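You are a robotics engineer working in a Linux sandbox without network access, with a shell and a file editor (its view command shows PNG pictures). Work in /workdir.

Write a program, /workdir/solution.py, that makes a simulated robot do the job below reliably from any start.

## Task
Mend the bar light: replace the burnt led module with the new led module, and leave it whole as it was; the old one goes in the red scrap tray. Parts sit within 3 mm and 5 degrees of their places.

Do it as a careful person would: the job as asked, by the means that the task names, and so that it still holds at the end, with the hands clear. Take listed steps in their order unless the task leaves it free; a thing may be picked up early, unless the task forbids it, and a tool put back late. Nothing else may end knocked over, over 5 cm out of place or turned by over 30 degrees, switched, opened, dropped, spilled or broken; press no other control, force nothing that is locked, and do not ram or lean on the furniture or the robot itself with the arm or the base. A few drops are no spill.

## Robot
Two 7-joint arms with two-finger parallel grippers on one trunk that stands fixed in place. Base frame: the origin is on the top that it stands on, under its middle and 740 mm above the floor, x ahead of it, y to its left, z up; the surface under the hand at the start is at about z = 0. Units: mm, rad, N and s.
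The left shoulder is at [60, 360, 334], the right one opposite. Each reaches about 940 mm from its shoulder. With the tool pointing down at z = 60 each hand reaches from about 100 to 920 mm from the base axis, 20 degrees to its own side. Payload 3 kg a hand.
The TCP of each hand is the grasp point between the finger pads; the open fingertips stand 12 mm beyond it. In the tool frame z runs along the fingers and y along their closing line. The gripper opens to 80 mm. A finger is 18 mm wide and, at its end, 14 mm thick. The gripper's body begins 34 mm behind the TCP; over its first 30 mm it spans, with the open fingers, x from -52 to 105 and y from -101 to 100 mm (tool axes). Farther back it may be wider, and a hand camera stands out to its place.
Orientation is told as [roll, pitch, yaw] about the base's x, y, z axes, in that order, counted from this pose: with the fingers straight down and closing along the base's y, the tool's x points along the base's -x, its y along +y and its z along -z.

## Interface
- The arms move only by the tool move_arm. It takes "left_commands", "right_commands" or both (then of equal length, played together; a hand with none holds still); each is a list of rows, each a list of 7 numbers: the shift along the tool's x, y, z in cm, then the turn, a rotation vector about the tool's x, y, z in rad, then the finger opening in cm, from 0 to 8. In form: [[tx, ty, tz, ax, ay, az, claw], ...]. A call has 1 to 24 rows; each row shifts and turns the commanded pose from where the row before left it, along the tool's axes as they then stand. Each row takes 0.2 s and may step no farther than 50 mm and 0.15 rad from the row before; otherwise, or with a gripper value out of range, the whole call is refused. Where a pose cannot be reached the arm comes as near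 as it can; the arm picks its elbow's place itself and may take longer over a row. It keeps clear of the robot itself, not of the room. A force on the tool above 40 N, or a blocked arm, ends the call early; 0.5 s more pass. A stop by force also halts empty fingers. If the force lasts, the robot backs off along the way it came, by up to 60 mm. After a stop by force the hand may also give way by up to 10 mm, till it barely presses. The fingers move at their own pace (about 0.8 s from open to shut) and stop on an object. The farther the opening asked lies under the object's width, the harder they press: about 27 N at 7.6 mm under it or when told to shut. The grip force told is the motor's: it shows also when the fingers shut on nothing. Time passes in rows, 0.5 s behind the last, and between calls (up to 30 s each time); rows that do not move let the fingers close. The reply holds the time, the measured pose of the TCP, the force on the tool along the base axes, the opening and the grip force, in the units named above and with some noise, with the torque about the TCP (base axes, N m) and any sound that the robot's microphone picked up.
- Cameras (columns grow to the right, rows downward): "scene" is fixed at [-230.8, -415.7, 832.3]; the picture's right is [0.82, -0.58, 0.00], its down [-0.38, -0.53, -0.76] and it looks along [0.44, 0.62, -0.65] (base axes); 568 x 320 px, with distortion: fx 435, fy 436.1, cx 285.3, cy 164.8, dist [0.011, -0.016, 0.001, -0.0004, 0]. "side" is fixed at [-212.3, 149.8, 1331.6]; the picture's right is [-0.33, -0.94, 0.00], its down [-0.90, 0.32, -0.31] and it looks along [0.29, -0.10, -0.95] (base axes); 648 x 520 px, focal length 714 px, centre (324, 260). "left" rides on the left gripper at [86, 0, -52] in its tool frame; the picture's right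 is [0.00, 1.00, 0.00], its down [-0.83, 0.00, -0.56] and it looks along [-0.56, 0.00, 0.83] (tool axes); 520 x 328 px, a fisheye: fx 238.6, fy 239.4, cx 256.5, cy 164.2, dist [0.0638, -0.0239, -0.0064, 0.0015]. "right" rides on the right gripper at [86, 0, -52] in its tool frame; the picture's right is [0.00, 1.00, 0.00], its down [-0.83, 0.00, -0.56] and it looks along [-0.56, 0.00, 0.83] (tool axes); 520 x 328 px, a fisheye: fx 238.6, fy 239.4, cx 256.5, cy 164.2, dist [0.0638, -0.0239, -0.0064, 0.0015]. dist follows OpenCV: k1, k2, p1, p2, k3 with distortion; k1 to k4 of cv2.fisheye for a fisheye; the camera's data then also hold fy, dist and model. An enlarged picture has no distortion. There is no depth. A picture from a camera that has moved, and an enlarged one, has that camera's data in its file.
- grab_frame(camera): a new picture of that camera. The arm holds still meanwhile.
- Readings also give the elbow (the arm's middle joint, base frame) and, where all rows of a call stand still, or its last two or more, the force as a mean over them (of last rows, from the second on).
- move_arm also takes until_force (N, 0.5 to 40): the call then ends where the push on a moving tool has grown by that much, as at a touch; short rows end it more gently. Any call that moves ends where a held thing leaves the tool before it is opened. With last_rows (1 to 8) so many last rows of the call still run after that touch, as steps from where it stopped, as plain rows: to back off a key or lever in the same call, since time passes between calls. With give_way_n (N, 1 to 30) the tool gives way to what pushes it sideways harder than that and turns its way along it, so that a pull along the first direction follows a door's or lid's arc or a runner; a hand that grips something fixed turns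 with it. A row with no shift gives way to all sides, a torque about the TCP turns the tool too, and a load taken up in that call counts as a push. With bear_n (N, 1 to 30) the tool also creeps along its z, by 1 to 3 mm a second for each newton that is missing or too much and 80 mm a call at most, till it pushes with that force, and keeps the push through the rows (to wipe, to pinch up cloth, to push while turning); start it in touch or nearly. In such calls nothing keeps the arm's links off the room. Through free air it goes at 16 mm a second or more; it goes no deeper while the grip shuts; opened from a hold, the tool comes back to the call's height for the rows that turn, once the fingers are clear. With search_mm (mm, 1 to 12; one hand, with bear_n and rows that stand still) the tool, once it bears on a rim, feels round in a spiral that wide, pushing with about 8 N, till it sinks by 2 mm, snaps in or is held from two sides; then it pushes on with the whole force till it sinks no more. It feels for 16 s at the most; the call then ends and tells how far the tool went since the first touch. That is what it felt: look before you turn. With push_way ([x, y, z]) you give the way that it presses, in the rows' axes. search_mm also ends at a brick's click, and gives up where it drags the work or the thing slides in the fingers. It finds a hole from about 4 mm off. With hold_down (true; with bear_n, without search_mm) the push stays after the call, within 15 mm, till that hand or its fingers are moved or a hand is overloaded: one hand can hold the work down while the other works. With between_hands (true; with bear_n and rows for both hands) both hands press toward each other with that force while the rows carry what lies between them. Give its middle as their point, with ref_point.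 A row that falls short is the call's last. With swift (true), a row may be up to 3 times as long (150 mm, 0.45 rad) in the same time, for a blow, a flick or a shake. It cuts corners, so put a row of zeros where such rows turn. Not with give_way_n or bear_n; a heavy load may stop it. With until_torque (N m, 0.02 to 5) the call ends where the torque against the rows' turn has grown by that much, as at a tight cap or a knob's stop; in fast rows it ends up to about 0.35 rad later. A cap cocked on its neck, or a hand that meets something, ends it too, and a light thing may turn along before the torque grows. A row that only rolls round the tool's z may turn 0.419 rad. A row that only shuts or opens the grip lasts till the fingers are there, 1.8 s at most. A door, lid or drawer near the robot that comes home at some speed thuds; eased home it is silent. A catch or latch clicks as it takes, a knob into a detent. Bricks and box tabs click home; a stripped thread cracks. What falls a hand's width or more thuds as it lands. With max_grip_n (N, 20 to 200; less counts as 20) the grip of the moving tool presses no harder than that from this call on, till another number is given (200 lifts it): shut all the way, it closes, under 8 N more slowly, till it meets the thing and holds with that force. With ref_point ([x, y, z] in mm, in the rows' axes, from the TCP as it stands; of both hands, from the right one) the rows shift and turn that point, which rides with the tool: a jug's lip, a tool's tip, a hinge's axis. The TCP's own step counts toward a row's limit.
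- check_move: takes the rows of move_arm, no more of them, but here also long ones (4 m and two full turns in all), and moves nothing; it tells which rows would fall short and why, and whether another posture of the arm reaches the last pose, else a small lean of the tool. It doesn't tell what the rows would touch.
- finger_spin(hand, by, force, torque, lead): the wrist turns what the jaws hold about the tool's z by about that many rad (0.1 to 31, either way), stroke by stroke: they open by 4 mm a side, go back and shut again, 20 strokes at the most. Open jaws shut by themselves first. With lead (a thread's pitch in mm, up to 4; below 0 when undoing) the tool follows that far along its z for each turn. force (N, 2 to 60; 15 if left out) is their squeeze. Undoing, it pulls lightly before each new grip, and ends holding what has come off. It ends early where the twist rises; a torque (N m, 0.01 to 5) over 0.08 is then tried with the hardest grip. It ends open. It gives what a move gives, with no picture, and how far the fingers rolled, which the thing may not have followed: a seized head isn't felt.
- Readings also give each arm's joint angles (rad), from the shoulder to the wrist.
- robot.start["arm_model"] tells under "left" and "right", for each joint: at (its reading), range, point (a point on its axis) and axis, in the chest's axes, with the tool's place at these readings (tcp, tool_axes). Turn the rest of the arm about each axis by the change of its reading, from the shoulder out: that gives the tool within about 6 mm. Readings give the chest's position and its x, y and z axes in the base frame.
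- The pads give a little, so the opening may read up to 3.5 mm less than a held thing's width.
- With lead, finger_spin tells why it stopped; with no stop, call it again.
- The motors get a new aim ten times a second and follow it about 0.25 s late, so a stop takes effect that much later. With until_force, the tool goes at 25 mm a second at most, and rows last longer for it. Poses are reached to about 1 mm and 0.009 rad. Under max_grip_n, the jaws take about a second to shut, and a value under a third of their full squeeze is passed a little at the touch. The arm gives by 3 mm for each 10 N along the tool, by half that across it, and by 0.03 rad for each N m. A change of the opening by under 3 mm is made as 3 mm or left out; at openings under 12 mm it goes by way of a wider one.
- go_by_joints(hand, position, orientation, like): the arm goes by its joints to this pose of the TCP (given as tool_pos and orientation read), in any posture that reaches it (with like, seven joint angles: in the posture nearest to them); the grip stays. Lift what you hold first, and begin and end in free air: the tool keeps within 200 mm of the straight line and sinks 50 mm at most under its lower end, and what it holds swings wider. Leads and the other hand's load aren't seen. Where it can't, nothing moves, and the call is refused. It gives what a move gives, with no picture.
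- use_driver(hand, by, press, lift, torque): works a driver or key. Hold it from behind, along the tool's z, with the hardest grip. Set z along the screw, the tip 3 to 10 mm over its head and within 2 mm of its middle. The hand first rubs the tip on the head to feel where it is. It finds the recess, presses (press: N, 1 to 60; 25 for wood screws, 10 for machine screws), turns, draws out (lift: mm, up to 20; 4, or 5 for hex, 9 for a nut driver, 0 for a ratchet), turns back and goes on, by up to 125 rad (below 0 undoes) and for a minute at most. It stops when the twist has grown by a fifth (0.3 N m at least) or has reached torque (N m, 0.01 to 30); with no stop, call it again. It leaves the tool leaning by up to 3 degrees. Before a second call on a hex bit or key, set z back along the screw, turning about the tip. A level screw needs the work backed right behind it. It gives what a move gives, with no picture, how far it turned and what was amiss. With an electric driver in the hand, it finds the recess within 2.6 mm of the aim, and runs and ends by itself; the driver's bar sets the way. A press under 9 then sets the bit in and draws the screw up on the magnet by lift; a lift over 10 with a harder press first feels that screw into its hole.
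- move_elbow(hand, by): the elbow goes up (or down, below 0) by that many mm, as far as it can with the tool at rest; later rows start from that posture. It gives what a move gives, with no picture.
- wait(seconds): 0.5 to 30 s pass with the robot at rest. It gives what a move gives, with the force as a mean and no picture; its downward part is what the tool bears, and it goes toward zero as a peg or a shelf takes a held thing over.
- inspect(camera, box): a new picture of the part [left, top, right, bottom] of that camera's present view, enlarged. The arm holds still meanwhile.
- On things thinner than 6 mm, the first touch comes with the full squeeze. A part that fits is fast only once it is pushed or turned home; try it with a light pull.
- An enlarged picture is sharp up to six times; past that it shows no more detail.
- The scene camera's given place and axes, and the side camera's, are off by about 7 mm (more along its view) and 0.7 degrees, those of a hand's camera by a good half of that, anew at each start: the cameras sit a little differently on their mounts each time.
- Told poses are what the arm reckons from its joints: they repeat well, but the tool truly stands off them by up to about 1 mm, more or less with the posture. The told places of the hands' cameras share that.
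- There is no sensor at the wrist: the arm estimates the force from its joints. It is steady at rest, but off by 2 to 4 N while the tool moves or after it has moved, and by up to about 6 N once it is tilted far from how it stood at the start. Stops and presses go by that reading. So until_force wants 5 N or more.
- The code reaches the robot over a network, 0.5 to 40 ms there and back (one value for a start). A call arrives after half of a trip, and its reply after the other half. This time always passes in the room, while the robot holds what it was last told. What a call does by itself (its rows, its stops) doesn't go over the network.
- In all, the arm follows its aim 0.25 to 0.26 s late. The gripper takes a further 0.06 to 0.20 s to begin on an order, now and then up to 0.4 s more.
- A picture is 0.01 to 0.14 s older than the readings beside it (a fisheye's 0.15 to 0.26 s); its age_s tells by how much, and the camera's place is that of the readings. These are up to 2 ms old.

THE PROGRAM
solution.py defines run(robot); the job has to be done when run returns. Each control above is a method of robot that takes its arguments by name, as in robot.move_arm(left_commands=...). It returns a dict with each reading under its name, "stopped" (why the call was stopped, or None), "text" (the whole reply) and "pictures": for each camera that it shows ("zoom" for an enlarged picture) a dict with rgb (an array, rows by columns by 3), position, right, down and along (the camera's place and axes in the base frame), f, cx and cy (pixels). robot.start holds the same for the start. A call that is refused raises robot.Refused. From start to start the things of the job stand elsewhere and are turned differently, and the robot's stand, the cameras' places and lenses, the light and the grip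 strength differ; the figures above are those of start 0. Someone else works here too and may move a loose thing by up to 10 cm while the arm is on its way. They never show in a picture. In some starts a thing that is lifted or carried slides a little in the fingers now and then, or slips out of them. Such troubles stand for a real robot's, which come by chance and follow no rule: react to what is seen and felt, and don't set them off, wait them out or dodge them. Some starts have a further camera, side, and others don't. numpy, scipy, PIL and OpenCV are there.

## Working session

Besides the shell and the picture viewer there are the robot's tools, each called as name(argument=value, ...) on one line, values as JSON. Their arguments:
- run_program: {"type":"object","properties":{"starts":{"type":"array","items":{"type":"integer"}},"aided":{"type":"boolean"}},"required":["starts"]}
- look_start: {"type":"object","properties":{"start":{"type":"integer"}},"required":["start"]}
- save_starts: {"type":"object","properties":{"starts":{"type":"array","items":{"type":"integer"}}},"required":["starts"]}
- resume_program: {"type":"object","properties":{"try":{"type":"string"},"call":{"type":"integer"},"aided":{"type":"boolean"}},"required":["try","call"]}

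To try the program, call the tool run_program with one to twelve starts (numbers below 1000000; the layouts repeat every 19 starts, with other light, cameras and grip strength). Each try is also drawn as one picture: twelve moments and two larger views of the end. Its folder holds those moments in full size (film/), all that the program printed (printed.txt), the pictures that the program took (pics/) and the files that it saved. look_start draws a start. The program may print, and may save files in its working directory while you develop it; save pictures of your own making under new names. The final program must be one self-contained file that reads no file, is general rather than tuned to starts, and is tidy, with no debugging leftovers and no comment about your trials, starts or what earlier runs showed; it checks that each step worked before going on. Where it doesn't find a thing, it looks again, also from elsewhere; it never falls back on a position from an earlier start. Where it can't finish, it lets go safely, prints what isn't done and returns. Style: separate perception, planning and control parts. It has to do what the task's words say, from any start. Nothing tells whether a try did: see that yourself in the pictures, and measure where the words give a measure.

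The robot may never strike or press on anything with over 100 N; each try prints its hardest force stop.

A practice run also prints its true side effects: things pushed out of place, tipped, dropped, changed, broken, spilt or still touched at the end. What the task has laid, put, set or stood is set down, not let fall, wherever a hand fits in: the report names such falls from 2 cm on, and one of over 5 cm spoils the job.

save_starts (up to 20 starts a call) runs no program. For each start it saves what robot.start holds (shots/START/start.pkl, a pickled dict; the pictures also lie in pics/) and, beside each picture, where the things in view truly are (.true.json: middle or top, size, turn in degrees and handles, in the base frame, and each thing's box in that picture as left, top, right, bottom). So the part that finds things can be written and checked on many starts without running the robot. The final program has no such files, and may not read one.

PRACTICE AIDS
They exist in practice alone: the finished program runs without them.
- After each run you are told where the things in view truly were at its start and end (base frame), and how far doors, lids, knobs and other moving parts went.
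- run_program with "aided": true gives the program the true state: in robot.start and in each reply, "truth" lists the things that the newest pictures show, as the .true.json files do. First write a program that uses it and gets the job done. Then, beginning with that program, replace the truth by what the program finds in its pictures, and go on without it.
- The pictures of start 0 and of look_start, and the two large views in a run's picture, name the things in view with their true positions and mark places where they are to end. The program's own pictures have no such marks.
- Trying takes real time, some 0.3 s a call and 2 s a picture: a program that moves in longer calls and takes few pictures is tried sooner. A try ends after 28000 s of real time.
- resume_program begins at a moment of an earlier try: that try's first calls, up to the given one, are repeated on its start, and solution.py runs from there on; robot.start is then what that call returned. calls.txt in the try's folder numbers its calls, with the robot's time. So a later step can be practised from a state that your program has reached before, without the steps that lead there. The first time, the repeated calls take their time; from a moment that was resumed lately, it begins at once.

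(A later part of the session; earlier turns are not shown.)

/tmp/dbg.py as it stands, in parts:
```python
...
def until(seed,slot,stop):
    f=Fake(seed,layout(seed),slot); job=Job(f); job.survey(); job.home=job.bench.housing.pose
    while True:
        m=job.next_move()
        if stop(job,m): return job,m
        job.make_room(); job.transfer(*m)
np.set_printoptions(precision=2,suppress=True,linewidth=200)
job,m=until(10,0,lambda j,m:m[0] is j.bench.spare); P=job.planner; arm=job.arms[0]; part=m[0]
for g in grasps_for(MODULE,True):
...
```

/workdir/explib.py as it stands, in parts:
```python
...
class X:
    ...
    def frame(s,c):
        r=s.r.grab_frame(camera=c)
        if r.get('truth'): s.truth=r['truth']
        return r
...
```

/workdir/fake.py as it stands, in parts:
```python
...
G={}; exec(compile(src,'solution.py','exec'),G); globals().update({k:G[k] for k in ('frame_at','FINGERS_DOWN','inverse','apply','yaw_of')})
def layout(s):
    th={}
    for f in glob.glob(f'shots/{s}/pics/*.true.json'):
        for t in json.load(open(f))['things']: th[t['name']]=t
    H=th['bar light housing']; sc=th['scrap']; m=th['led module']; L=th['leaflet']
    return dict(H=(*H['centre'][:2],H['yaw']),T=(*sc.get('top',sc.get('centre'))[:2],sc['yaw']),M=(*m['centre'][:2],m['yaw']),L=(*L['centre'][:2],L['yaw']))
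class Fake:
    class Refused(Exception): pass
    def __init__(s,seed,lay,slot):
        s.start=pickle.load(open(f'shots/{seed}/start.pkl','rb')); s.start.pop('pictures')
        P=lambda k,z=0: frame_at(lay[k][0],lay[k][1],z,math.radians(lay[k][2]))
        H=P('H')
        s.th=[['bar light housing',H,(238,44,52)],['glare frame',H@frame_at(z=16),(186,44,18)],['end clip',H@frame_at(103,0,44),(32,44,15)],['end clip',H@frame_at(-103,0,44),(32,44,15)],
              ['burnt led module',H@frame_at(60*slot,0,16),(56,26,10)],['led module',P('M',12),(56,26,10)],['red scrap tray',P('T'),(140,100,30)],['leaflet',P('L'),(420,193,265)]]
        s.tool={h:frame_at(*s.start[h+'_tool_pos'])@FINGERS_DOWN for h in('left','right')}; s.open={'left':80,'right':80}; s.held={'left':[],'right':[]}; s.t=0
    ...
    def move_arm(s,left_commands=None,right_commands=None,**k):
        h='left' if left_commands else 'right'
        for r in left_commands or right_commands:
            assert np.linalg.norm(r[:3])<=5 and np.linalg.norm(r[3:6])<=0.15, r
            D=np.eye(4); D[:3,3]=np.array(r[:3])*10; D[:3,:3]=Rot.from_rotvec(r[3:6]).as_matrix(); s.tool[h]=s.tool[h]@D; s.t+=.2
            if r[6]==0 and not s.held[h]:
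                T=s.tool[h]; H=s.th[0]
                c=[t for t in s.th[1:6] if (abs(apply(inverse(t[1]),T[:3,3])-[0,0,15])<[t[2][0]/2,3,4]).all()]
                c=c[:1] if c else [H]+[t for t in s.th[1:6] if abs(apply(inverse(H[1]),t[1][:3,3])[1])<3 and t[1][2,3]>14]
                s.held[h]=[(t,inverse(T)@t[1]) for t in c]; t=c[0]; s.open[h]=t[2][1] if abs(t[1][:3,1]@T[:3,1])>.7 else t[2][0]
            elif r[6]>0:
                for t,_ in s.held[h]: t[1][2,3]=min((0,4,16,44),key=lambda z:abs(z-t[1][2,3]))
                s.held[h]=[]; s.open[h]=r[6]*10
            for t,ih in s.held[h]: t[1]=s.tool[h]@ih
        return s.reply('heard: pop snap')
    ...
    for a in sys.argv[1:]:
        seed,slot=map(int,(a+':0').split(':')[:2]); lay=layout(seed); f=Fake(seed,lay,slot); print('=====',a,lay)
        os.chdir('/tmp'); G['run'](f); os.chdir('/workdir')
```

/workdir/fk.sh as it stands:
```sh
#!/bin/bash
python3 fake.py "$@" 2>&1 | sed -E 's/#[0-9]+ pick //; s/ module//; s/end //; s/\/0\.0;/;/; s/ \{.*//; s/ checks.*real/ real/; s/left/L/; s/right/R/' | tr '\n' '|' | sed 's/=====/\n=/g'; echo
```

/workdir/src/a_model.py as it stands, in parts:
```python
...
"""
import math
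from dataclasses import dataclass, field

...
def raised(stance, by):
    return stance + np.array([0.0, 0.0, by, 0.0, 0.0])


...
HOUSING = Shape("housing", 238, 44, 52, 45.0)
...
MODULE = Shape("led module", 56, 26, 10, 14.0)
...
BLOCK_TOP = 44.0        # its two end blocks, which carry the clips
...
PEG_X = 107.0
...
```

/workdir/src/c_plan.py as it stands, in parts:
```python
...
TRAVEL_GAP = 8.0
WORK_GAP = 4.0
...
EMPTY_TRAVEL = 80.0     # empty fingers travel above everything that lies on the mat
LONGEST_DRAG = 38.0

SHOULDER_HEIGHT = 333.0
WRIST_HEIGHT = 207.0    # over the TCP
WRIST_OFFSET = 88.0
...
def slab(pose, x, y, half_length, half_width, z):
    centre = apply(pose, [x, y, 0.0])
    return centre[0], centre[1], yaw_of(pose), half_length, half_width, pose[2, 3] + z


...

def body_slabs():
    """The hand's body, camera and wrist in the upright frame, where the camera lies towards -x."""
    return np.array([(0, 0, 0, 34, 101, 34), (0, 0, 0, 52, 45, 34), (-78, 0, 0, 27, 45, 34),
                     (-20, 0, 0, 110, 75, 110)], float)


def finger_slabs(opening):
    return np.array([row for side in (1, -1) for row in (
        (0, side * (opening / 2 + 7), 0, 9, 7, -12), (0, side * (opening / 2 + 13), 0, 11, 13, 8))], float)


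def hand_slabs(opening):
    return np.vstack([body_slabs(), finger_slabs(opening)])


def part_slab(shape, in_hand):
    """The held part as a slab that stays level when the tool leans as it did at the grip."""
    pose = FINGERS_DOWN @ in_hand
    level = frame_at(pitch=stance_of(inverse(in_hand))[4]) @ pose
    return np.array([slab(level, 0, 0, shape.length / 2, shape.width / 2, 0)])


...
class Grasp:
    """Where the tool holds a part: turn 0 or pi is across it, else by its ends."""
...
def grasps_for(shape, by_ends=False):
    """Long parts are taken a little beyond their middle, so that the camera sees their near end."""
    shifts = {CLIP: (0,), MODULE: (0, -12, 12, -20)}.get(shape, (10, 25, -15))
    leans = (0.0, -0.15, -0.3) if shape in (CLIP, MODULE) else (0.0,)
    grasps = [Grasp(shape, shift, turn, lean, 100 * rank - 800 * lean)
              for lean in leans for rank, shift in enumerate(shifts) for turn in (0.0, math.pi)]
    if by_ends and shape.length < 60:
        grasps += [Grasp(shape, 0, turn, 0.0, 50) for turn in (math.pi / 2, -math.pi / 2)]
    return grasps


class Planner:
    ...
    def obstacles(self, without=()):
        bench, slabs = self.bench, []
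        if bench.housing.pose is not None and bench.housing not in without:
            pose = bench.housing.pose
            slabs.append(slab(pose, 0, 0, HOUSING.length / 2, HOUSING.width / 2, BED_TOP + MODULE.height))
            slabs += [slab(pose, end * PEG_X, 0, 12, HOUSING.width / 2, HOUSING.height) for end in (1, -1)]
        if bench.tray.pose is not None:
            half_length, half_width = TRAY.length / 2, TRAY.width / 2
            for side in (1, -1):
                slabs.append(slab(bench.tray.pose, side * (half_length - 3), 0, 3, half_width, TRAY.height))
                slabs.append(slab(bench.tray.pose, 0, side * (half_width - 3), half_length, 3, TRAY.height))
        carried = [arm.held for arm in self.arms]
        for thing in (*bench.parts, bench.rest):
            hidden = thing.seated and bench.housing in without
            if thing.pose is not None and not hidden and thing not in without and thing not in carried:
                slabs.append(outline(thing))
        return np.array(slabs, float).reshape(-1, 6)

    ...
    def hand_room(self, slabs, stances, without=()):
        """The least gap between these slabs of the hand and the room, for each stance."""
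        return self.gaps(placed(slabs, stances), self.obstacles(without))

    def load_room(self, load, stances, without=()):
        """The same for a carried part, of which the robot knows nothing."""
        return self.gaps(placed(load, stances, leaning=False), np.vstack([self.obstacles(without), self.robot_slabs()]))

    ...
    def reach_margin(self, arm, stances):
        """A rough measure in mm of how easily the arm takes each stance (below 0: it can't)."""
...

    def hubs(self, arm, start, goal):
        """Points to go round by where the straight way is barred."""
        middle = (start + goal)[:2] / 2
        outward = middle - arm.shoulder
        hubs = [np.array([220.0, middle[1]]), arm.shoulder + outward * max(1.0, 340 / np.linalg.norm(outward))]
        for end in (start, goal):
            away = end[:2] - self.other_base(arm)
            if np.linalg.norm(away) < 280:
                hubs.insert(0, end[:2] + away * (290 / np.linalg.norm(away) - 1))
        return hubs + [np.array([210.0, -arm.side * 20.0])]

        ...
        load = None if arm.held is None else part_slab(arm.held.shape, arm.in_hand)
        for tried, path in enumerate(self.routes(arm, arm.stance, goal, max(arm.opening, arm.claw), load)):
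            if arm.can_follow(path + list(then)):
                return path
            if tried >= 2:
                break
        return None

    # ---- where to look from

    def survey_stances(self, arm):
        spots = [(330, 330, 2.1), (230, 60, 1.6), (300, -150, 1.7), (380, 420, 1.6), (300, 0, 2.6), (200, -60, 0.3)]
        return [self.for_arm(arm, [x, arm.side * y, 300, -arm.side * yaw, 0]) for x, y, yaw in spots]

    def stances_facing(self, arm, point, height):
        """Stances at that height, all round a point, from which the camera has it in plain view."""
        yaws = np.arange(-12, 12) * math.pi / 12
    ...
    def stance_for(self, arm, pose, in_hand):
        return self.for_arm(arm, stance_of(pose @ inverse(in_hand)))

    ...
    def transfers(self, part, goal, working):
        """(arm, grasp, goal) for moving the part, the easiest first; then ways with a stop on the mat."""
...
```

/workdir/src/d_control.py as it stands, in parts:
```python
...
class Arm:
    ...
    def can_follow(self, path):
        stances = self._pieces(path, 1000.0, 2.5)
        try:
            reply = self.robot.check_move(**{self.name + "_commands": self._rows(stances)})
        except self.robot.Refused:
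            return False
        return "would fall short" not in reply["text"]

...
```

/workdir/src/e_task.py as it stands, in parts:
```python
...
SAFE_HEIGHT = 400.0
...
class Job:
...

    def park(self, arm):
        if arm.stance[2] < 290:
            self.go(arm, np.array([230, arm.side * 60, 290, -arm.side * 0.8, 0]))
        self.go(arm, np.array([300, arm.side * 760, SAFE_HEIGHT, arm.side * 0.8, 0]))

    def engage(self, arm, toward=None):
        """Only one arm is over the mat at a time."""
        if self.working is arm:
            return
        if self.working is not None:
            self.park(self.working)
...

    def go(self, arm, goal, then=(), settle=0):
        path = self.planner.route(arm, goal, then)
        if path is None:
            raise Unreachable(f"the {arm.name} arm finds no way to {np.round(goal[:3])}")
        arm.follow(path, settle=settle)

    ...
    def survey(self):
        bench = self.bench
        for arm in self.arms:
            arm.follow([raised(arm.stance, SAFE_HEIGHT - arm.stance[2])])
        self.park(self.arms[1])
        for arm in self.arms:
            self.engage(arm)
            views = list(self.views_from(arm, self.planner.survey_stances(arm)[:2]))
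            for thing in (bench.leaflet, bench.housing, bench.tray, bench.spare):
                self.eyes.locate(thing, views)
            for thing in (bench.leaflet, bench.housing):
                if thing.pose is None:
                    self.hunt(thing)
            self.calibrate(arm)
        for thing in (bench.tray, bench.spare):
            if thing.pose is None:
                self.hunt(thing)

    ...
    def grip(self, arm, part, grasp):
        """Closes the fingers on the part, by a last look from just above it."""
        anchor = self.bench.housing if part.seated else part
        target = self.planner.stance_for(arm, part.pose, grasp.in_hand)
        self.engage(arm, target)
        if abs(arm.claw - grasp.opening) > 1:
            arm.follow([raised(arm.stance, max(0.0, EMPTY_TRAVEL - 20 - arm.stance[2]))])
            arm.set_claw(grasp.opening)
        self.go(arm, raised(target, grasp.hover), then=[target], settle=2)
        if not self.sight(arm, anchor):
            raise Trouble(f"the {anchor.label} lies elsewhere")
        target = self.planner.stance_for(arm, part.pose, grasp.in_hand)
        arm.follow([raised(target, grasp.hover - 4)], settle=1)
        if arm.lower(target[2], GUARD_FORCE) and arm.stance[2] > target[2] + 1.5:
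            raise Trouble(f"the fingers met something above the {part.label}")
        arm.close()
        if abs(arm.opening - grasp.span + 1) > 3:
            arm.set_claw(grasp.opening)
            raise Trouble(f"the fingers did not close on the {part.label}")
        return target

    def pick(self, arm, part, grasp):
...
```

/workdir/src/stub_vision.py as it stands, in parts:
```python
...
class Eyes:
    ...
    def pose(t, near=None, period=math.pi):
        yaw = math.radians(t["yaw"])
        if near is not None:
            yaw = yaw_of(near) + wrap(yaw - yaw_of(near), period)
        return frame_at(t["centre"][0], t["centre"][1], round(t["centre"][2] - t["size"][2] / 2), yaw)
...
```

View /workdir/v/hand.png

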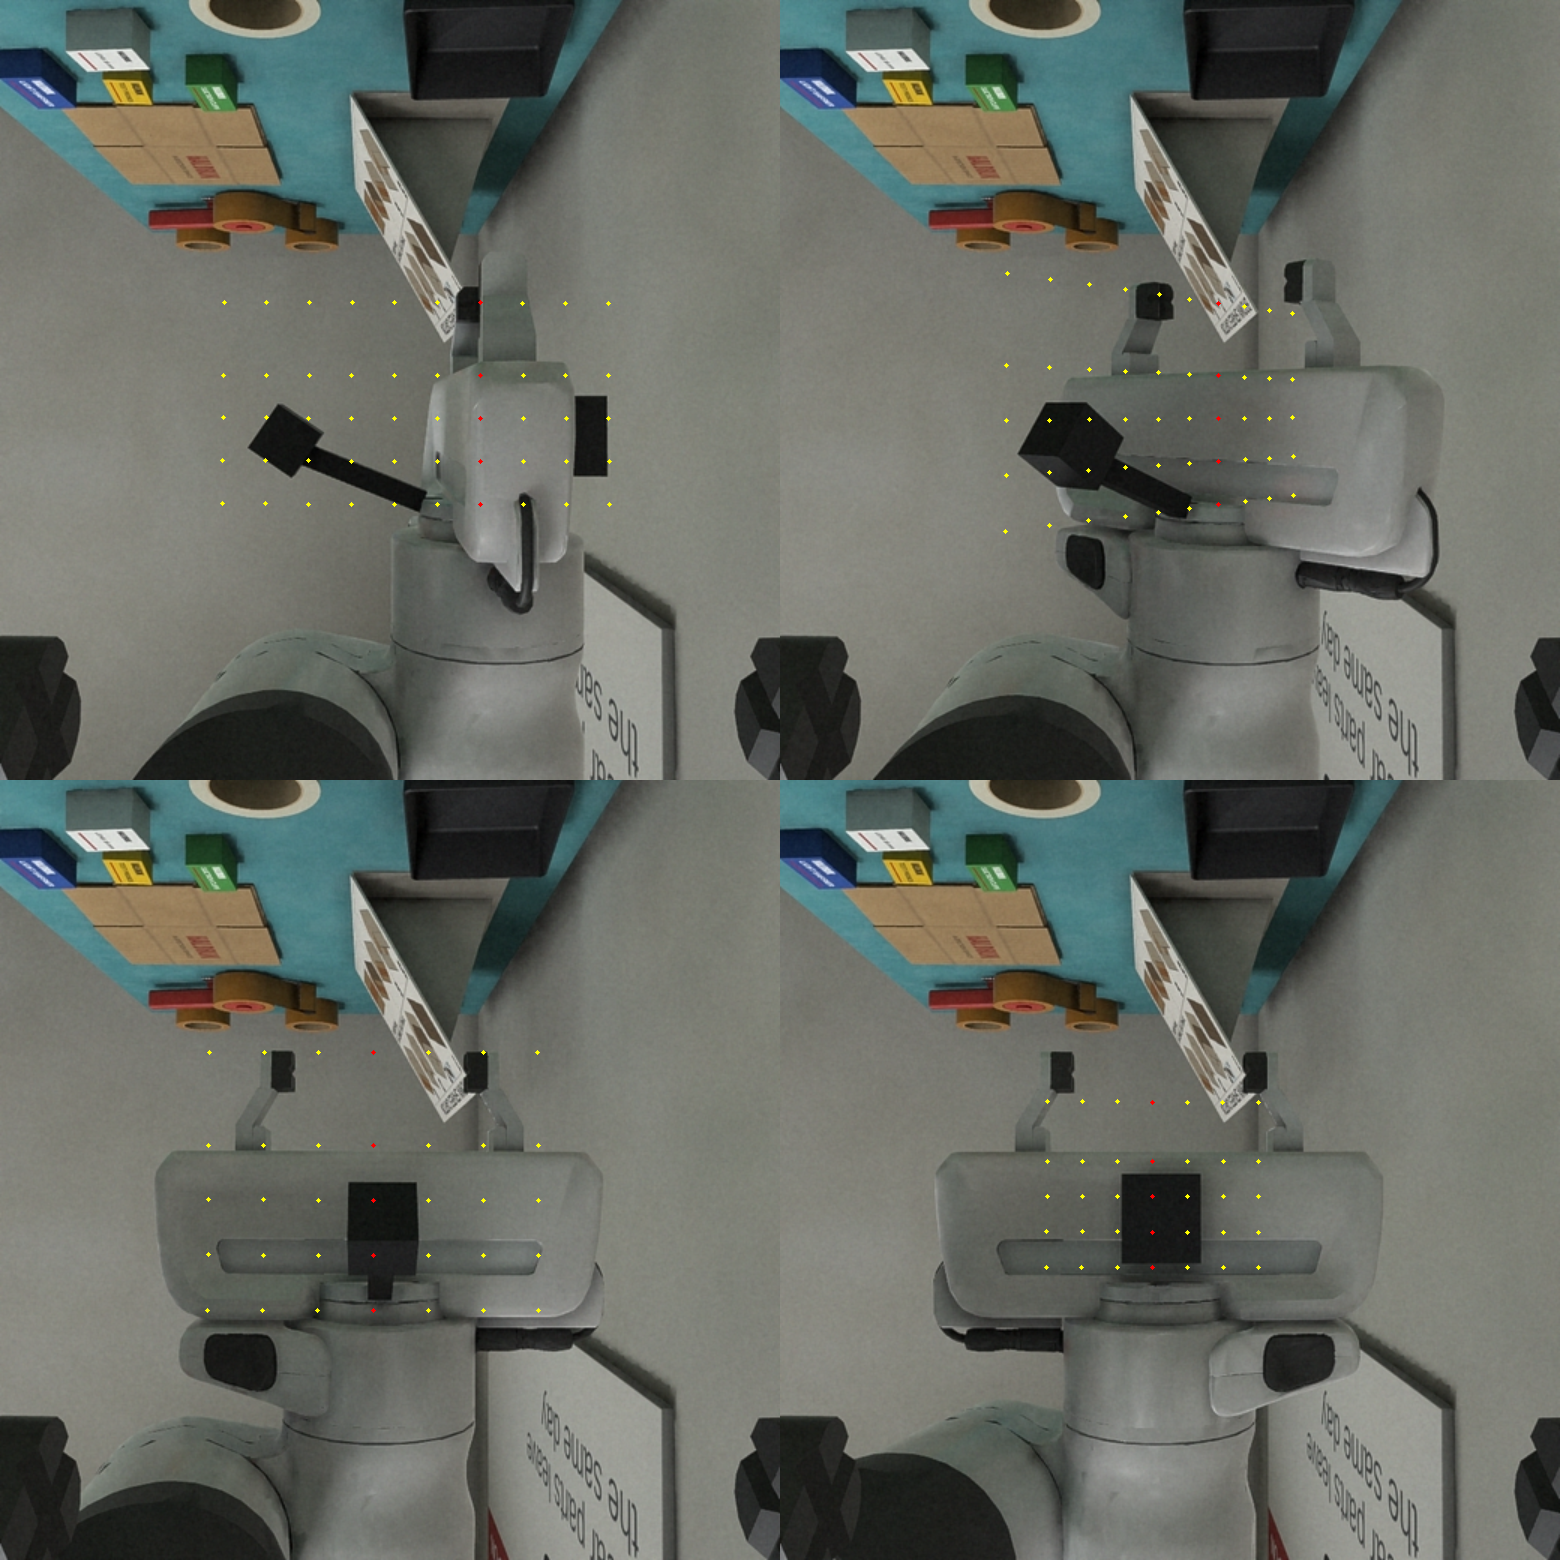

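```bash
cd /workdir && python3 - <<'EOF'
p='/workdir/src/c_plan.py'; s=open(p).read()
old=s[s.index("def body_slabs():"):s.index("def finger_slabs")]
s=s.replace(old,'''def body_slabs():
    """The hand's body, its front box, the camera and the wrist in the upright frame."""
    return np.array([(0, 0, 0, 26, 101, 34), (40, 0, 0, 13, 22, 40), (-90, 0, 0, 21, 16, 44),
                     (0, 0, 0, 33, 101, 50), (0, 0, 0, 90, 90, 105)], float)


''')
old=s[s.index("    def hubs(self"):s.index("    # ---- where to look from")]
s=s.replace(old,'''    def roadmap(self, arm, start, goal):
        """Stances to travel by: the two ends, stances above and behind them, and a coarse grid."""
        near = [end + [-back * math.cos(end[3]), -back * math.sin(end[3]), rise, 0, 0]
                for end in (start, goal) for back in (0, 60) for rise in (0, 12, 25, 40, 60, 100, 180)]
        yaws = np.append(np.arange(-5, 6) * 0.7, [start[3], goal[3]])
        yaws = yaws[(yaws > min(start[3], goal[3]) - 0.8) & (yaws < max(start[3], goal[3]) + 0.8)]
        grid = np.stack(np.meshgrid(np.arange(150.0, 400, 55), np.arange(-420.0, 421, 70), [70.0, 110, 170, 290],
                                    yaws, [goal[4] if arm.held else 0.0]), axis=-1).reshape(-1, 5)
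        return np.vstack([start, goal, near[1:14], near[15:], grid]), 28

    def search_path(self, arm, start, goal, spare_reach):
        """The shortest clear way through the roadmap; empty fingers keep high, a load keeps low."""
        hand = hand_slabs(max(arm.opening, arm.claw))
        load = None if arm.held is None else part_slab(arm.held.shape, arm.in_hand)
        end_reach = self.reach_margin(arm, [start, goal])

        def room(stances):
            from_ends = np.linalg.norm(stances[:, None, :3] - [start[:3], goal[:3]], axis=-1)
            wanted = np.minimum(spare_reach, (end_reach - 1 + np.maximum(0, from_ends - 60) / 4).min(axis=1))
            gaps = [self.reach_margin(arm, stances) - wanted, self.hand_room(hand, stances) - WORK_GAP]
            if load is not None:
                gaps.append(self.load_room(load, stances) - TRAVEL_GAP)
            return np.minimum.reduce(gaps)

        def passable(a, b):
            if np.allclose(a[[0, 1, 3, 4]], b[[0, 1, 3, 4]]):
                return self.reach_margin(arm, [a, b]).min() >= min(0.0, end_reach.min() - 1)
            return room(np.linspace(a, b, 2 + int(np.linalg.norm((b - a) * STANCE_SCALE) / 10))).min() >= 0

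        nodes, near_count = self.roadmap(arm, start, goal)
        usable = (np.arange(len(nodes)) < near_count) | (room(nodes) >= 0)
        nodes = nodes[usable]
        to_goal = np.linalg.norm((nodes - goal) * STANCE_SCALE, axis=1)
        parents, queue = {}, [(0.0, 0.0, 0, 0)]
        for _ in range(SEARCH_EFFORT):
            while queue and queue[0][2] in parents:
                heapq.heappop(queue)
            if not queue:
                break
            _, cost, node, parent = heapq.heappop(queue)
            if not passable(nodes[parent], nodes[node]):
                continue
            parents[node] = parent
            if node == 1:
                path = []
                while node:
                    path.insert(0, nodes[node])
                    node = parents[node]
                return path
            length = np.linalg.norm((nodes - nodes[node]) * STANCE_SCALE, axis=1)
            sideways = np.hypot(*(nodes - nodes[node])[:, :2].T)
            low, high = np.minimum(nodes[:, 2], nodes[node, 2]), np.maximum(nodes[:, 2], nodes[node, 2])
            total = cost + 10 + length + sideways * (high / 150 if arm.held else 2.0 * (low < EMPTY_TRAVEL))
            for other in np.flatnonzero((length < 170) | (np.arange(len(nodes)) < near_count) | (node < near_count)):
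                heapq.heappush(queue, (total[other] + 1.5 * to_goal[other], total[other], other, node))
        return None

    def route(self, arm, goal, then=()):
        """A path to the goal that the robot itself also finds clear, or None."""
        for spare_reach in (0.0, 15.0, 35.0):
            path = self.search_path(arm, arm.stance, goal, spare_reach)
            if path is None or arm.can_follow(path + list(then)):
                return path
        return None

''')
s=s.replace('''LONGEST_DRAG = 38.0
''','''LONGEST_DRAG = 38.0
SEARCH_EFFORT = 4000
STANCE_SCALE = np.array([1, 1, 1, 110, 110])
''')
open(p,'w').write(s)
p='/workdir/src/a_model.py'; s=open(p).read()
s=s.replace("import math\nfrom dataclasses import dataclass, field","import heapq\nimport math\nfrom dataclasses import dataclass")
open(p,'w').write(s)
p='/workdir/src/e_task.py'; s=open(p).read()
old=s[s.index("    def park(self, arm):"):s.index("    def go(self")]
s=s.replace(old,'''    def park(self, arm):
        self.go(arm, np.array([300, arm.side * 760, SAFE_HEIGHT, arm.side * 0.8, 0]))

    def engage(self, arm):
        """Only one arm is over the mat at a time."""
        if self.working not in (None, arm):
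            self.park(self.working)
        self.working = arm

''').replace("self.engage(arm, target)","self.engage(arm)")
open(p,'w').write(s)
EOF
(./fk.sh 0 1 2 3:1 3:-1 4 5 6 7 8 > /tmp/a.txt &  ./fk.sh 9 10 11 12 13 14 15 16 17 18 > /tmp/b.txt; wait); cat /tmp/a.txt /tmp/b.txt | cut -c1-420
```

```text
= 0|L clip g0/0.0; aside|R clip g0/0.0; aside|R cover g10/3.1; aside|slot 0|L burnt g0/0.0; scrap|R new g0/3.1; seat|R cover g10/3.1; seat|L clip g0/0.0; seat|R clip g0/0.0; seat|calls 238 real 4 cpu 4|
= 1|L clip g0/0.0; aside|L clip g0/0.0; aside|L cover g10/0.0; aside|slot 0|L burnt g-12/0.0; scrap|R new g0/3.1/-0.15; aside*|L new g0/3.1; seat|L cover g10/0.0; seat|L clip g0/0.0; seat|L clip g0/0.0; seat|calls 244 real 7 cpu 11|
= 2|shift [16.  0.]|L clip g0/0.0; aside|shift [16.  0.]|R clip g0/0.0; aside|R cover g10/3.1; aside|slot 0|L burnt g0/0.0; scrap|R new g0/3.1; seat|R cover g10/3.1; seat|L clip g0/0.0; seat|R clip g0/0.0; seat|calls 269 real 5 cpu 16|
= 3:1|shift [20.  0.]|L clip g0/0.0/-0.15; aside|shift [20.  0.]|L clip g0/3.1; aside|L cover g10/0.0; aside|slot 1|L burnt g0/0.0; scrap|R new g-12/3.1/-0.3; seat|L cover g10/0.0; seat|L clip g0/0.0/-0.15; seat|L clip g0/3.1; seat|calls 247 real 4 cpu 20|
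= 3:-1|shift [20.  0.]|L clip g0/0.0/-0.15; aside|shift [20.  0.]|L clip g0/3.1; aside|L cover g10/0.0; aside|slot -1|L burnt g0/0.0; scrap|R new g0/3.1; seat|L cover g10/0.0; seat|L clip g0/0.0/-0.15; seat|L clip g0/3.1; seat|calls 245 real 4 cpu 23|
= 4|L clip g0/0.0; aside|R clip g0/0.0; aside|R cover g10/3.1; aside|slot 0|L burnt g0/0.0; scrap|R new g0/3.1; seat|R cover g10/3.1; seat|R clip g0/3.1; seat|R clip g0/0.0; seat|calls 229 real 10 cpu 33|
= 5|L clip g0/0.0; aside|L clip g0/3.1; aside|R cover g10/3.1; aside|slot 0|L burnt g0/0.0; scrap|R new g0/3.1; seat|R cover g10/3.1; seat|L clip g0/0.0; seat|L clip g0/3.1; seat|calls 232 real 4 cpu 37|
= 6|shift [  8. -12.]|R clip g0/0.0; aside|shift [  8. -12.]|setback: the fingers did not close on the cover|shift [  8. -12.]|setback: the fingers did not close on the cover|shift [  8. -12.]|setback: the fingers did not close on the cover|shift [  8. -12.]|setback: the fingers did not close on the cover|shift [  8. -12.]|setback: the fingers did not close on the cover|shift [  8. -12.]|setback: the fingers did not 
= 7|L clip g0/0.0; aside|L clip g0/3.1; aside|L cover g10/0.0; aside|slot 0|L burnt g-12/0.0; scrap|R new g12/3.1; seat|L cover g10/0.0; seat|L clip g0/0.0; seat|L clip g0/3.1; seat|calls 224 real 3 cpu 43|
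= 8|shift [20.  8.]|R clip g0/3.1; aside|shift [20.  8.]|setback: the fingers did not close on the cover|shift [20.  8.]|setback: the fingers did not close on the cover|shift [20.  8.]|setback: the fingers did not close on the cover|shift [20.  8.]|setback: the fingers did not close on the cover|shift [20.  8.]|setback: the fingers did not close on the cover|shift [20.  8.]|setback: the fingers did not close on the c

= 9|shift [28.  0.]|setback: neither arm can move the clip|shift [28.  0.]|setback: the fingers did not close on the cover|shift [28.  0.]|setback: the fingers did not close on the cover|shift [28.  0.]|setback: the fingers did not close on the cover|shift [28.  0.]|setback: the fingers did not close on the cover|shift [28.  0.]|setback: the fingers did not close on the cover|Not finished: too many setbacks|calls 106
= 10|L clip g0/0.0; aside|R clip g0/0.0; aside|R cover g10/3.1; aside|slot 0|L burnt g0/0.0; scrap|setback: neither arm can move the new|setback: neither arm can move the new|setback: neither arm can move the new|setback: neither arm can move the new|setback: neither arm can move the new|setback: neither arm can move the new|Not finished: too many setbacks|calls 140 real 4 cpu 6|
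= 11|L clip g0/0.0; aside|L clip g0/0.0; aside|R cover g10/3.1; aside|slot 0|L burnt g-12/0.0; scrap|L new g0/0.0; seat|R cover g10/3.1; seat|L clip g0/0.0; seat|L clip g0/0.0; seat|calls 229 real 10 cpu 16|
= 12|L clip g0/0.0; aside|R clip g0/0.0; aside|R cover g10/3.1; aside|slot 0|R burnt g0/3.1; aside*|L burnt g0/3.1; scrap|R new g0/3.1; seat|R cover g10/3.1; seat|R clip g0/3.1; seat|R clip g0/0.0; seat|calls 247 real 9 cpu 25|
= 13|L clip g0/0.0; aside|R clip g0/0.0; aside|R cover g10/3.1; aside|slot 0|L burnt g0/0.0; scrap|R new g0/1.6; aside*|R new g0/3.1; seat|R cover g10/3.1; seat|L clip g0/0.0; seat|R clip g0/0.0; seat|calls 261 real 10 cpu 35|
= 14|L clip g0/0.0; aside|R clip g0/0.0; aside|R cover g10/3.1; aside|slot 0|L burnt g0/0.0; scrap|R new g0/1.6; aside*|R new g0/3.1; seat|R cover g10/3.1; seat|R clip g0/3.1; seat|R clip g0/0.0; seat|calls 251 real 5 cpu 40|
= 15|shift [ 16. -24.]|R clip g0/3.1; aside|shift [ 16. -24.]|setback: the fingers did not close on the cover|shift [ 16. -24.]|setback: the fingers did not close on the cover|shift [ 16. -24.]|setback: the fingers did not close on the cover|shift [ 16. -24.]|setback: the fingers did not close on the cover|shift [ 16. -24.]|setback: the fingers did not close on the cover|shift [ 16. -24.]|setback: the fingers did not
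= 16|L clip g0/0.0; aside|R clip g0/0.0/-0.3; aside|R cover g10/3.1; aside|slot 0|L burnt g-12/3.1/-0.15; scrap|R new g0/3.1/-0.15; seat|R cover g10/3.1; seat|R clip g0/3.1; seat|R clip g0/0.0/-0.3; seat|calls 232 real 4 cpu 47|
= 17|L clip g0/0.0; aside|L clip g0/3.1; aside|R cover g10/3.1; aside|slot 0|L burnt g0/0.0; scrap|R new g0/1.6; aside*|R new g0/3.1; seat|R cover g10/3.1; seat|L clip g0/0.0; seat|L clip g0/3.1; seat|calls 256 real 5 cpu 51|
= 18|L clip g0/0.0; aside|R clip g0/0.0; aside|R cover g10/3.1; aside|slot 0|L burnt g0/0.0; scrap|setback: neither arm can move the new|setback: neither arm can move the new|setback: neither arm can move the new|setback: neither arm can move the new|setback: neither arm can move the new|setback: neither arm can move the new|Not finished: too many setbacks|calls 139 real 4 cpu 55|
```

```bash
cd /workdir && python3 - <<'EOF'
s=open('fake.py').read()
s=s.replace("                c=c[:1] if c else","                if c and c[0] is s.th[1] and s.th[2][1][2,3]>40: c=[]\n                c=c[:1] if c else")
open('fake.py','w').write(s)
s=open('/tmp/dbg.py').read()
s=s[:s.index('job,m=until(10')]+'''
for seed in (10,18):
  job,m=until(seed,0,lambda j,m:m[0] is j.bench.spare); P=job.planner; arm=job.arms[0]; part=m[0]
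  print([t.pose[:2,3] for t in job.bench.parts])
  for g in grasps_for(MODULE,True):
    q=P.stance_for(arm,part.pose,g.in_hand)
    if abs(q[3]-2)<.5: print(g.shift,g.turn,g.lean,q,[P.hand_room(b[None],q,[part])[0].round() for b in body_slabs()],P.reach_margin(arm,[q,raised(q,30)]))
'''
open('/tmp/dbg.py','w').write(s)
EOF
python3 /tmp/dbg.py | sed 's/np.float64//g'
```

```text
slot 0
[array([  65.91, -155.99]), array([282., 168.]), array([245.99, -36.  ]), array([ 230.01, -240.08]), array([ 97., 228.])]
0 3.141592653589793 0.0 [ 97.   228.    26.     2.22  -0.  ] [(48.0), (54.0), (18.0), (64.0), (79.0)] [-22.31 -38.07]
-12 3.141592653589793 0.0 [104.22 218.42  26.     2.22  -0.  ] [(48.0), (54.0), (18.0), (64.0), (79.0)] [-13.11 -27.98]
12 3.141592653589793 0.0 [ 89.78 237.58  26.     2.22  -0.  ] [(48.0), (54.0), (18.0), (64.0), (79.0)] [-31.15 -47.87]
-20 3.141592653589793 0.0 [109.04 212.03  26.     2.22  -0.  ] [(48.0), (54.0), (18.0), (64.0), (79.0)] [ -6.8  -21.12]
0 3.141592653589793 -0.15 [ 97.   228.    27.05   2.22  -0.15] [(45.0), (59.0), (2.0), (60.0), (65.0)] [-11.29 -11.29]
-12 3.141592653589793 -0.15 [104.22 218.42  27.05   2.22  -0.15] [(45.0), (59.0), (2.0), (60.0), (65.0)] [ 0.09 -0.48]
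12 3.141592653589793 -0.15 [ 89.78 237.58  27.05   2.22  -0.15] [(45.0), (59.0), (12.0), (60.0), (65.0)] [-22.48 -22.48]
-20 3.141592653589793 -0.15 [109.04 212.03  27.05   2.22  -0.15] [(45.0), (59.0), (2.0), (56.0), (65.0)] [7.75 6.68]
0 3.141592653589793 -0.3 [ 97.   228.    28.1    2.22  -0.3 ] [(41.0), (62.0), (-3.0), (54.0), (50.0)] [-4.77 -4.77]
-12 3.141592653589793 -0.3 [104.22 218.42  28.1    2.22  -0.3 ] [(41.0), (62.0), (-15.0), (54.0), (50.0)] [6.69 6.69]
12 3.141592653589793 -0.3 [ 89.78 237.58  28.1    2.22  -0.3 ] [(41.0), (62.0), (9.0), (54.0), (50.0)] [-16.07 -16.07]
-20 3.141592653589793 -0.3 [109.04 212.03  28.1    2.22  -0.3 ] [(41.0), (62.0), (-15.0), (49.0), (50.0)] [14.4 14.4]
slot 0
[array([  54.09, -131.89]), array([234.  , 240.02]), array([258.  , 108.03]), array([ 176.97, -172.  ]), array([138., 233.])]
0 3.141592653589793 0.0 [138.   233.    26.     1.66  -0.  ] [(32.0), (51.0), (18.0), (46.0), (79.0)] [-12.52 -27.34]
-12 3.141592653589793 0.0 [139.05 221.05  26.     1.66  -0.  ] [(32.0), (51.0), (18.0), (34.0), (79.0)] [ -3.44 -17.48]
12 3.141592653589793 0.0 [136.95 244.95  26.     1.66  -0.  ] [(32.0), (51.0), (18.0), (48.0), (79.0)] [-21.24 -36.9 ]
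-20 3.141592653589793 0.0 [139.74 213.08  26.     1.66  -0.  ] [(32.0), (51.0), (18.0), (26.0), (79.0)] [  2.8  -10.77]
0 3.141592653589793 -0.15 [138.   233.    27.05   1.66  -0.15] [(29.0), (56.0), (2.0), (39.0), (65.0)] [ 0.61 -0.96]
-12 3.141592653589793 -0.15 [139.05 221.05  27.05   1.66  -0.15] [(29.0), (56.0), (2.0), (27.0), (65.0)] [11.38  9.45]
12 3.141592653589793 -0.15 [136.95 244.95  27.05   1.66  -0.15] [(29.0), (56.0), (2.0), (44.0), (65.0)] [ -9.85 -11.17]
-20 3.141592653589793 -0.15 [139.74 213.08  27.05   1.66  -0.15] [(28.0), (56.0), (2.0), (20.0), (65.0)] [18.7  16.49]
0 3.141592653589793 -0.3 [138.   233.    28.1    1.66  -0.3 ] [(25.0), (59.0), (-15.0), (31.0), (50.0)] [6.77 6.77]
-12 3.141592653589793 -0.3 [139.05 221.05  28.1    1.66  -0.3 ] [(25.0), (59.0), (-15.0), (19.0), (50.0)] [17.68 17.68]
12 3.141592653589793 -0.3 [136.95 244.95  28.1    1.66  -0.3 ] [(25.0), (59.0), (-15.0), (38.0), (50.0)] [-3.88 -3.88]
-20 3.141592653589793 -0.3 [139.74 213.08  28.1    1.66  -0.3 ] [(23.0), (59.0), (-13.0), (14.0), (50.0)] [25.07 25.07]
```

```bash
cd /workdir && python3 - <<'EOF'
p='/workdir/src/c_plan.py'; s=open(p).read()
s=s.replace('''(-90, 0, 0, 21, 16, 44),
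                     (0, 0, 0, 33, 101, 50), (0, 0, 0, 90, 90, 105)], float)''','''(-91, 0, 0, 8, 15, 45),
                     (-91, 0, 0, 20, 15, 54), (0, 0, 0, 33, 101, 50), (0, 0, 0, 90, 90, 105)], float)''')
s=s.replace('''            slabs += [slab(pose, end * PEG_X, 0, 12, HOUSING.width / 2, HOUSING.height) for end in (1, -1)]''','''            for end in (1, -1):
                slabs.append(slab(pose, end * PEG_X, 0, 12, HOUSING.width / 2, BLOCK_TOP))
                slabs.append(slab(pose, end * PEG_X, 0, 4, 4, HOUSING.height))''')
s=s.replace("leans = (0.0, -0.15, -0.3)","leans = (0.0, -0.12, -0.2, -0.3)")
open(p,'w').write(s)
s=open('fake.py').read()
s=s.replace("class Fake:",'''def random_layout(seed):
    rng=np.random.default_rng(seed); U=rng.uniform; sg=G['side_gaps']; pg=G['point_gaps']
    while True:
        lay=dict(H=(U(115,295),U(-110,255),-90+rng.normal()*28),M=(U(95,285),U(100,375),U(-122,-50)),L=(U(378,488),U(-100,155),U(-104,-76)))
        lay['T']=(230,rng.choice([-190,-240,-290,-290,-340,-390]),-90) if U()<.6 else (U(120,230),U(-200,-40),U(-180,180))
        B={k:np.array([lay[k][0],lay[k][1],math.radians(lay[k][2]),*h]) for k,h in dict(H=(119,22),M=(28,13),T=(70,50),L=(210,96.5)).items()}
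        ks=list(B)
        if min(sg(B[a],B[b]) for i,a in enumerate(ks) for b in ks[i+1:])<25: continue
        if min(pg(B[k],p)-r for k in 'HMT' for p,r in (((0,0),85),((60,360),112),((60,-360),112)))<0: continue
        return {k:tuple(round(float(x)) for x in v) for k,v in lay.items()}
class Fake:''')
s=s.replace("lay=layout(seed); f=Fake(seed,lay,slot); print('=====',a,lay)","lay=layout(seed) if seed<19 else random_layout(seed); slot=slot if seed<19 else seed%3-1; f=Fake(seed%19,lay,slot); print('=====',a,lay)")
open('fake.py','w').write(s)
EOF
(./fk.sh 2 3:1 6 8 9 10 15 18 > /tmp/a.txt &  ./fk.sh $(seq 100 125) > /tmp/b.txt; wait); cat /tmp/a.txt | cut -c1-420;  grep -c . /tmp/b.txt; grep -E 'setback|again|Error' /tmp/b.txt | cut -c1-420
```

```text
= 2|shift [16.  0.]|L clip g0/0.0; aside|R clip g0/0.0; aside|R cover g10/3.1; aside|slot 0|L burnt g0/0.0; scrap|R new g0/3.1; seat|R cover g10/3.1; seat|L clip g0/0.0; seat|R clip g0/0.0; seat|calls 257 real 5 cpu 5|
= 3:1|shift [20.  0.]|L clip g0/0.0/-0.12; aside|L clip g0/3.1; aside|L cover g10/0.0; aside|slot 1|L burnt g0/0.0; scrap|R new g-12/3.1/-0.3; seat|L cover g10/0.0; seat|L clip g0/0.0/-0.12; seat|L clip g0/3.1; seat|calls 234 real 4 cpu 9|
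= 6|shift [  8. -12.]|R clip g0/0.0; aside|R clip g0/0.0; aside|R cover g10/3.1; aside|slot 0|R burnt g0/3.1; scrap|R new g0/3.1; seat|R cover g10/3.1; seat|R clip g0/0.0; seat|R clip g0/0.0; seat|calls 232 real 4 cpu 13|
= 8|shift [20.  8.]|R clip g0/3.1; aside|R clip g0/0.0; aside|R cover g10/3.1; aside|slot 0|L burnt g0/0.0; scrap|L new g0/0.0; seat|R cover g10/3.1; seat|R clip g0/3.1; seat|R clip g0/0.0; seat|calls 233 real 4 cpu 17|
= 9|shift [28.  0.]|R clip g0/3.1; aside|R clip g0/0.0/-0.2; aside|R cover g10/3.1; aside|slot 0|R burnt g0/3.1; aside*|L burnt g0/3.1; scrap|R new g0/3.1; seat|R cover g10/3.1; seat|R clip g0/3.1; seat|R clip g0/0.0/-0.2; seat|calls 257 real 9 cpu 26|
= 10|L clip g0/0.0; aside|R clip g0/0.0; aside|R cover g10/3.1; aside|slot 0|L burnt g0/0.0; scrap|R new g-20/3.1/-0.12; seat|again: the R arm has nowhere to put the new|aside|setback: the R arm has nowhere to put the new|R new g-12/3.1/-0.3; #156 pick right new module g-12/3.1/-0.3; #156 pick right new module g-20/3.1/-0.3; #156 pick right new module g-20/3.1/-0.3; setback: neither arm can move the new module|R new 
= 15|shift [ 16. -24.]|R clip g0/3.1; aside|R clip g0/0.0/-0.12; aside|R cover g10/3.1; aside|slot 0|R burnt g0/3.1; aside*|L burnt g0/3.1; scrap|R new g0/1.6; aside*|R new g0/3.1; seat|R cover g10/3.1; seat|R clip g0/3.1; seat|R clip g0/0.0/-0.12; seat|calls 281 real 10 cpu 61|
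= 18|L clip g0/0.0; aside|R clip g0/0.0; aside|R cover g10/3.1; aside|slot 0|L burnt g0/0.0; scrap|R new g-12/3.1/-0.12; seat|again: the R arm has nowhere to put the new|aside|setback: the R arm has nowhere to put the new|R new g-12/3.1/-0.3; #156 pick right new module g-12/3.1/-0.3; #156 pick right new module g0/3.1/-0.3; #156 pick right new module g-12/3.1/-0.3; setback: neither arm can move the new module|R new g-
26
= 109|shift [ 20. -32.]|R clip g0/3.1; aside|R clip g0/0.0/-0.3; aside|R cover g10/3.1; aside|again: the R arm has nowhere to put the cover|aside|setback: the R arm has nowhere to put the cover|slot 0|R burnt g0/3.1; scrap|setback: neither arm can move the new|setback: neither arm can move the new|setback: neither arm can move the new|setback: neither arm can move the new|setback: neither arm can move the new|Not fin
= 111|L clip g0/0.0; aside|L clip g0/3.1; aside|L cover g10/0.0; aside|slot -1|L burnt g0/0.0; scrap|setback: neither arm can move the new|setback: neither arm can move the new|setback: neither arm can move the new|setback: neither arm can move the new|setback: neither arm can move the new|setback: neither arm can move the new|Not finished: too many setbacks|calls 130 real 4 cpu 178|
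= 112|L clip g0/0.0; aside|R clip g0/0.0; aside|R cover g10/3.1; aside|slot 0|L burnt g-12/0.0; scrap|setback: neither arm can move the new|setback: neither arm can move the new|setback: neither arm can move the new|setback: neither arm can move the new|setback: neither arm can move the new|setback: neither arm can move the new|Not finished: too many setbacks|calls 141 real 6 cpu 184|
= 118|shift [-16. -24.]|R clip g0/3.1; aside|R clip g0/0.0; aside|R cover g10/3.1; aside|slot 0|R burnt g0/3.1; scrap|setback: neither arm can move the new|setback: neither arm can move the new|setback: neither arm can move the new|setback: neither arm can move the new|setback: neither arm can move the new|setback: neither arm can move the new|Not finished: too many setbacks|calls 144 real 11 cpu 226|
= 121|shift [ -8. -16.]|L clip g0/0.0; aside|L clip g0/3.1; aside|L cover g10/0.0; aside|slot 0|L burnt g0/0.0; scrap|setback: neither arm can move the new|setback: neither arm can move the new|setback: neither arm can move the new|setback: neither arm can move the new|setback: neither arm can move the new|setback: neither arm can move the new|Not finished: too many setbacks|calls 141 real 4 cpu 245|
= 123|L clip g0/0.0; aside|R clip g0/0.0; aside|R cover g10/3.1; aside|slot -1|L burnt g0/3.1/-0.2; scrap|setback: neither arm can move the new|setback: neither arm can move the new|setback: neither arm can move the new|setback: neither arm can move the new|setback: neither arm can move the new|setback: neither arm can move the new|Not finished: too many setbacks|calls 139 real 5 cpu 255|
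```

```bash
cd /workdir && python3 - <<'EOF'
p='/workdir/src/c_plan.py'; s=open(p).read()
s=s.replace("[Grasp(shape, 0, turn, 0.0, 50) for turn in (math.pi / 2, -math.pi / 2)]","[Grasp(shape, 0, turn, lean, 50 - 800 * lean) for lean in leans for turn in (math.pi / 2, -math.pi / 2)]")
open(p,'w').write(s)
s=open('/tmp/dbg.py').read()
s=s[:s.index('for seed in (10,18)')]+'''
for seed in (109,111,112,118,121,123):
    l=random_layout(seed); d=np.array([60,360])-l['M'][:2]; print(seed,l,round(np.hypot(*d)),round(math.degrees(math.atan2(d[1],d[0]))-l['M'][2]-180))
for seed in (10,18):
  job,m=until(seed,0,lambda j,m:m[0] is j.bench.spare); P=job.planner; part=m[0]
  arm,g,st=next(P.transfers(*m,job.working)); job.pick(arm,m[0],g)
  nodes,n=P.roadmap(arm,arm.stance,arm.stance); load=part_slab(MODULE,arm.in_hand)
  for q in nodes[[0,*range(2,15)]]: print(q,P.reach_margin(arm,q),P.hand_room(hand_slabs(26),q),P.load_room(load,q))
'''
open('/tmp/dbg.py','w').write(s)
EOF
python3 /tmp/dbg.py | sed 's/np.float64//g'
```

```text
109 {'H': (152, 167, -108), 'M': (277, 137, -90), 'L': (449, 39, -101), 'T': (204, -58, -155)} 311 44
111 {'H': (143, -48, -86), 'M': (220, 311, -114), 'L': (466, 147, -97), 'T': (230, -290, -90)} 167 97
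112 {'H': (167, 45, -84), 'M': (233, 343, -107), 'L': (388, 126, -89), 'T': (230, -390, -90)} 174 101
118 {'H': (283, 232, -87), 'M': (136, 246, -119), 'L': (452, 137, -92), 'T': (128, -72, 65)} 137 63
121 {'H': (248, -93, -49), 'M': (240, 279, -99), 'L': (414, 153, -86), 'T': (138, -177, -96)} 197 75
123 {'H': (140, 45, -94), 'M': (261, 149, -120), 'L': (440, 9, -80), 'T': (230, -390, -90)} 291 74
slot 0
[109.04 212.03 116.84   2.22  -0.12] [-12.15] [84.87] [1.81]
[109.04 212.03 128.84   2.22  -0.12] [-13.81] [89.26] [1.81]
[109.04 212.03 141.84   2.22  -0.12] [-26.81] [89.26] [1.81]
[109.04 212.03 156.84   2.22  -0.12] [-41.81] [99.85] [1.81]
[109.04 212.03 176.84   2.22  -0.12] [-61.81] [111.85] [1.81]
[109.04 212.03 216.84   2.22  -0.12] [-92.46] [151.85] [1.81]
[109.04 212.03 296.84   2.22  -0.12] [-92.46] [231.85] [1.81]
[145.15 164.11 116.84   2.22  -0.12] [46.] [51.85] [49.73]
[145.15 164.11 128.84   2.22  -0.12] [44.41] [63.85] [49.73]
[145.15 164.11 141.84   2.22  -0.12] [31.41] [76.85] [49.73]
[145.15 164.11 156.84   2.22  -0.12] [16.41] [91.85] [49.73]
[145.15 164.11 176.84   2.22  -0.12] [-3.59] [111.85] [49.73]
[145.15 164.11 216.84   2.22  -0.12] [-34.24] [151.85] [49.73]
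[145.15 164.11 296.84   2.22  -0.12] [-34.24] [231.85] [49.73]
slot 0
[139.05 221.05 116.84   1.66  -0.12] [-9.01] [59.85] [-1.71]
[139.05 221.05 128.84   1.66  -0.12] [-10.67] [71.29] [-1.71]
[139.05 221.05 141.84   1.66  -0.12] [-23.67] [76.85] [-1.71]
[139.05 221.05 156.84   1.66  -0.12] [-38.67] [91.85] [-1.71]
[139.05 221.05 176.84   1.66  -0.12] [-58.67] [111.85] [-1.71]
[139.05 221.05 216.84   1.66  -0.12] [-89.32] [151.85] [-1.71]
[139.05 221.05 296.84   1.66  -0.12] [-89.32] [231.85] [-1.71]
[144.28 161.27 116.84   1.66  -0.12] [47.79] [51.85] [50.]
[144.28 161.27 128.84   1.66  -0.12] [46.2] [63.85] [58.29]
[144.28 161.27 141.84   1.66  -0.12] [33.2] [76.85] [58.29]
[144.28 161.27 156.84   1.66  -0.12] [18.2] [91.85] [58.29]
[144.28 161.27 176.84   1.66  -0.12] [-1.8] [111.85] [58.29]
[144.28 161.27 216.84   1.66  -0.12] [-32.45] [151.85] [58.29]
[144.28 161.27 296.84   1.66  -0.12] [-32.45] [231.85] [58.29]
```

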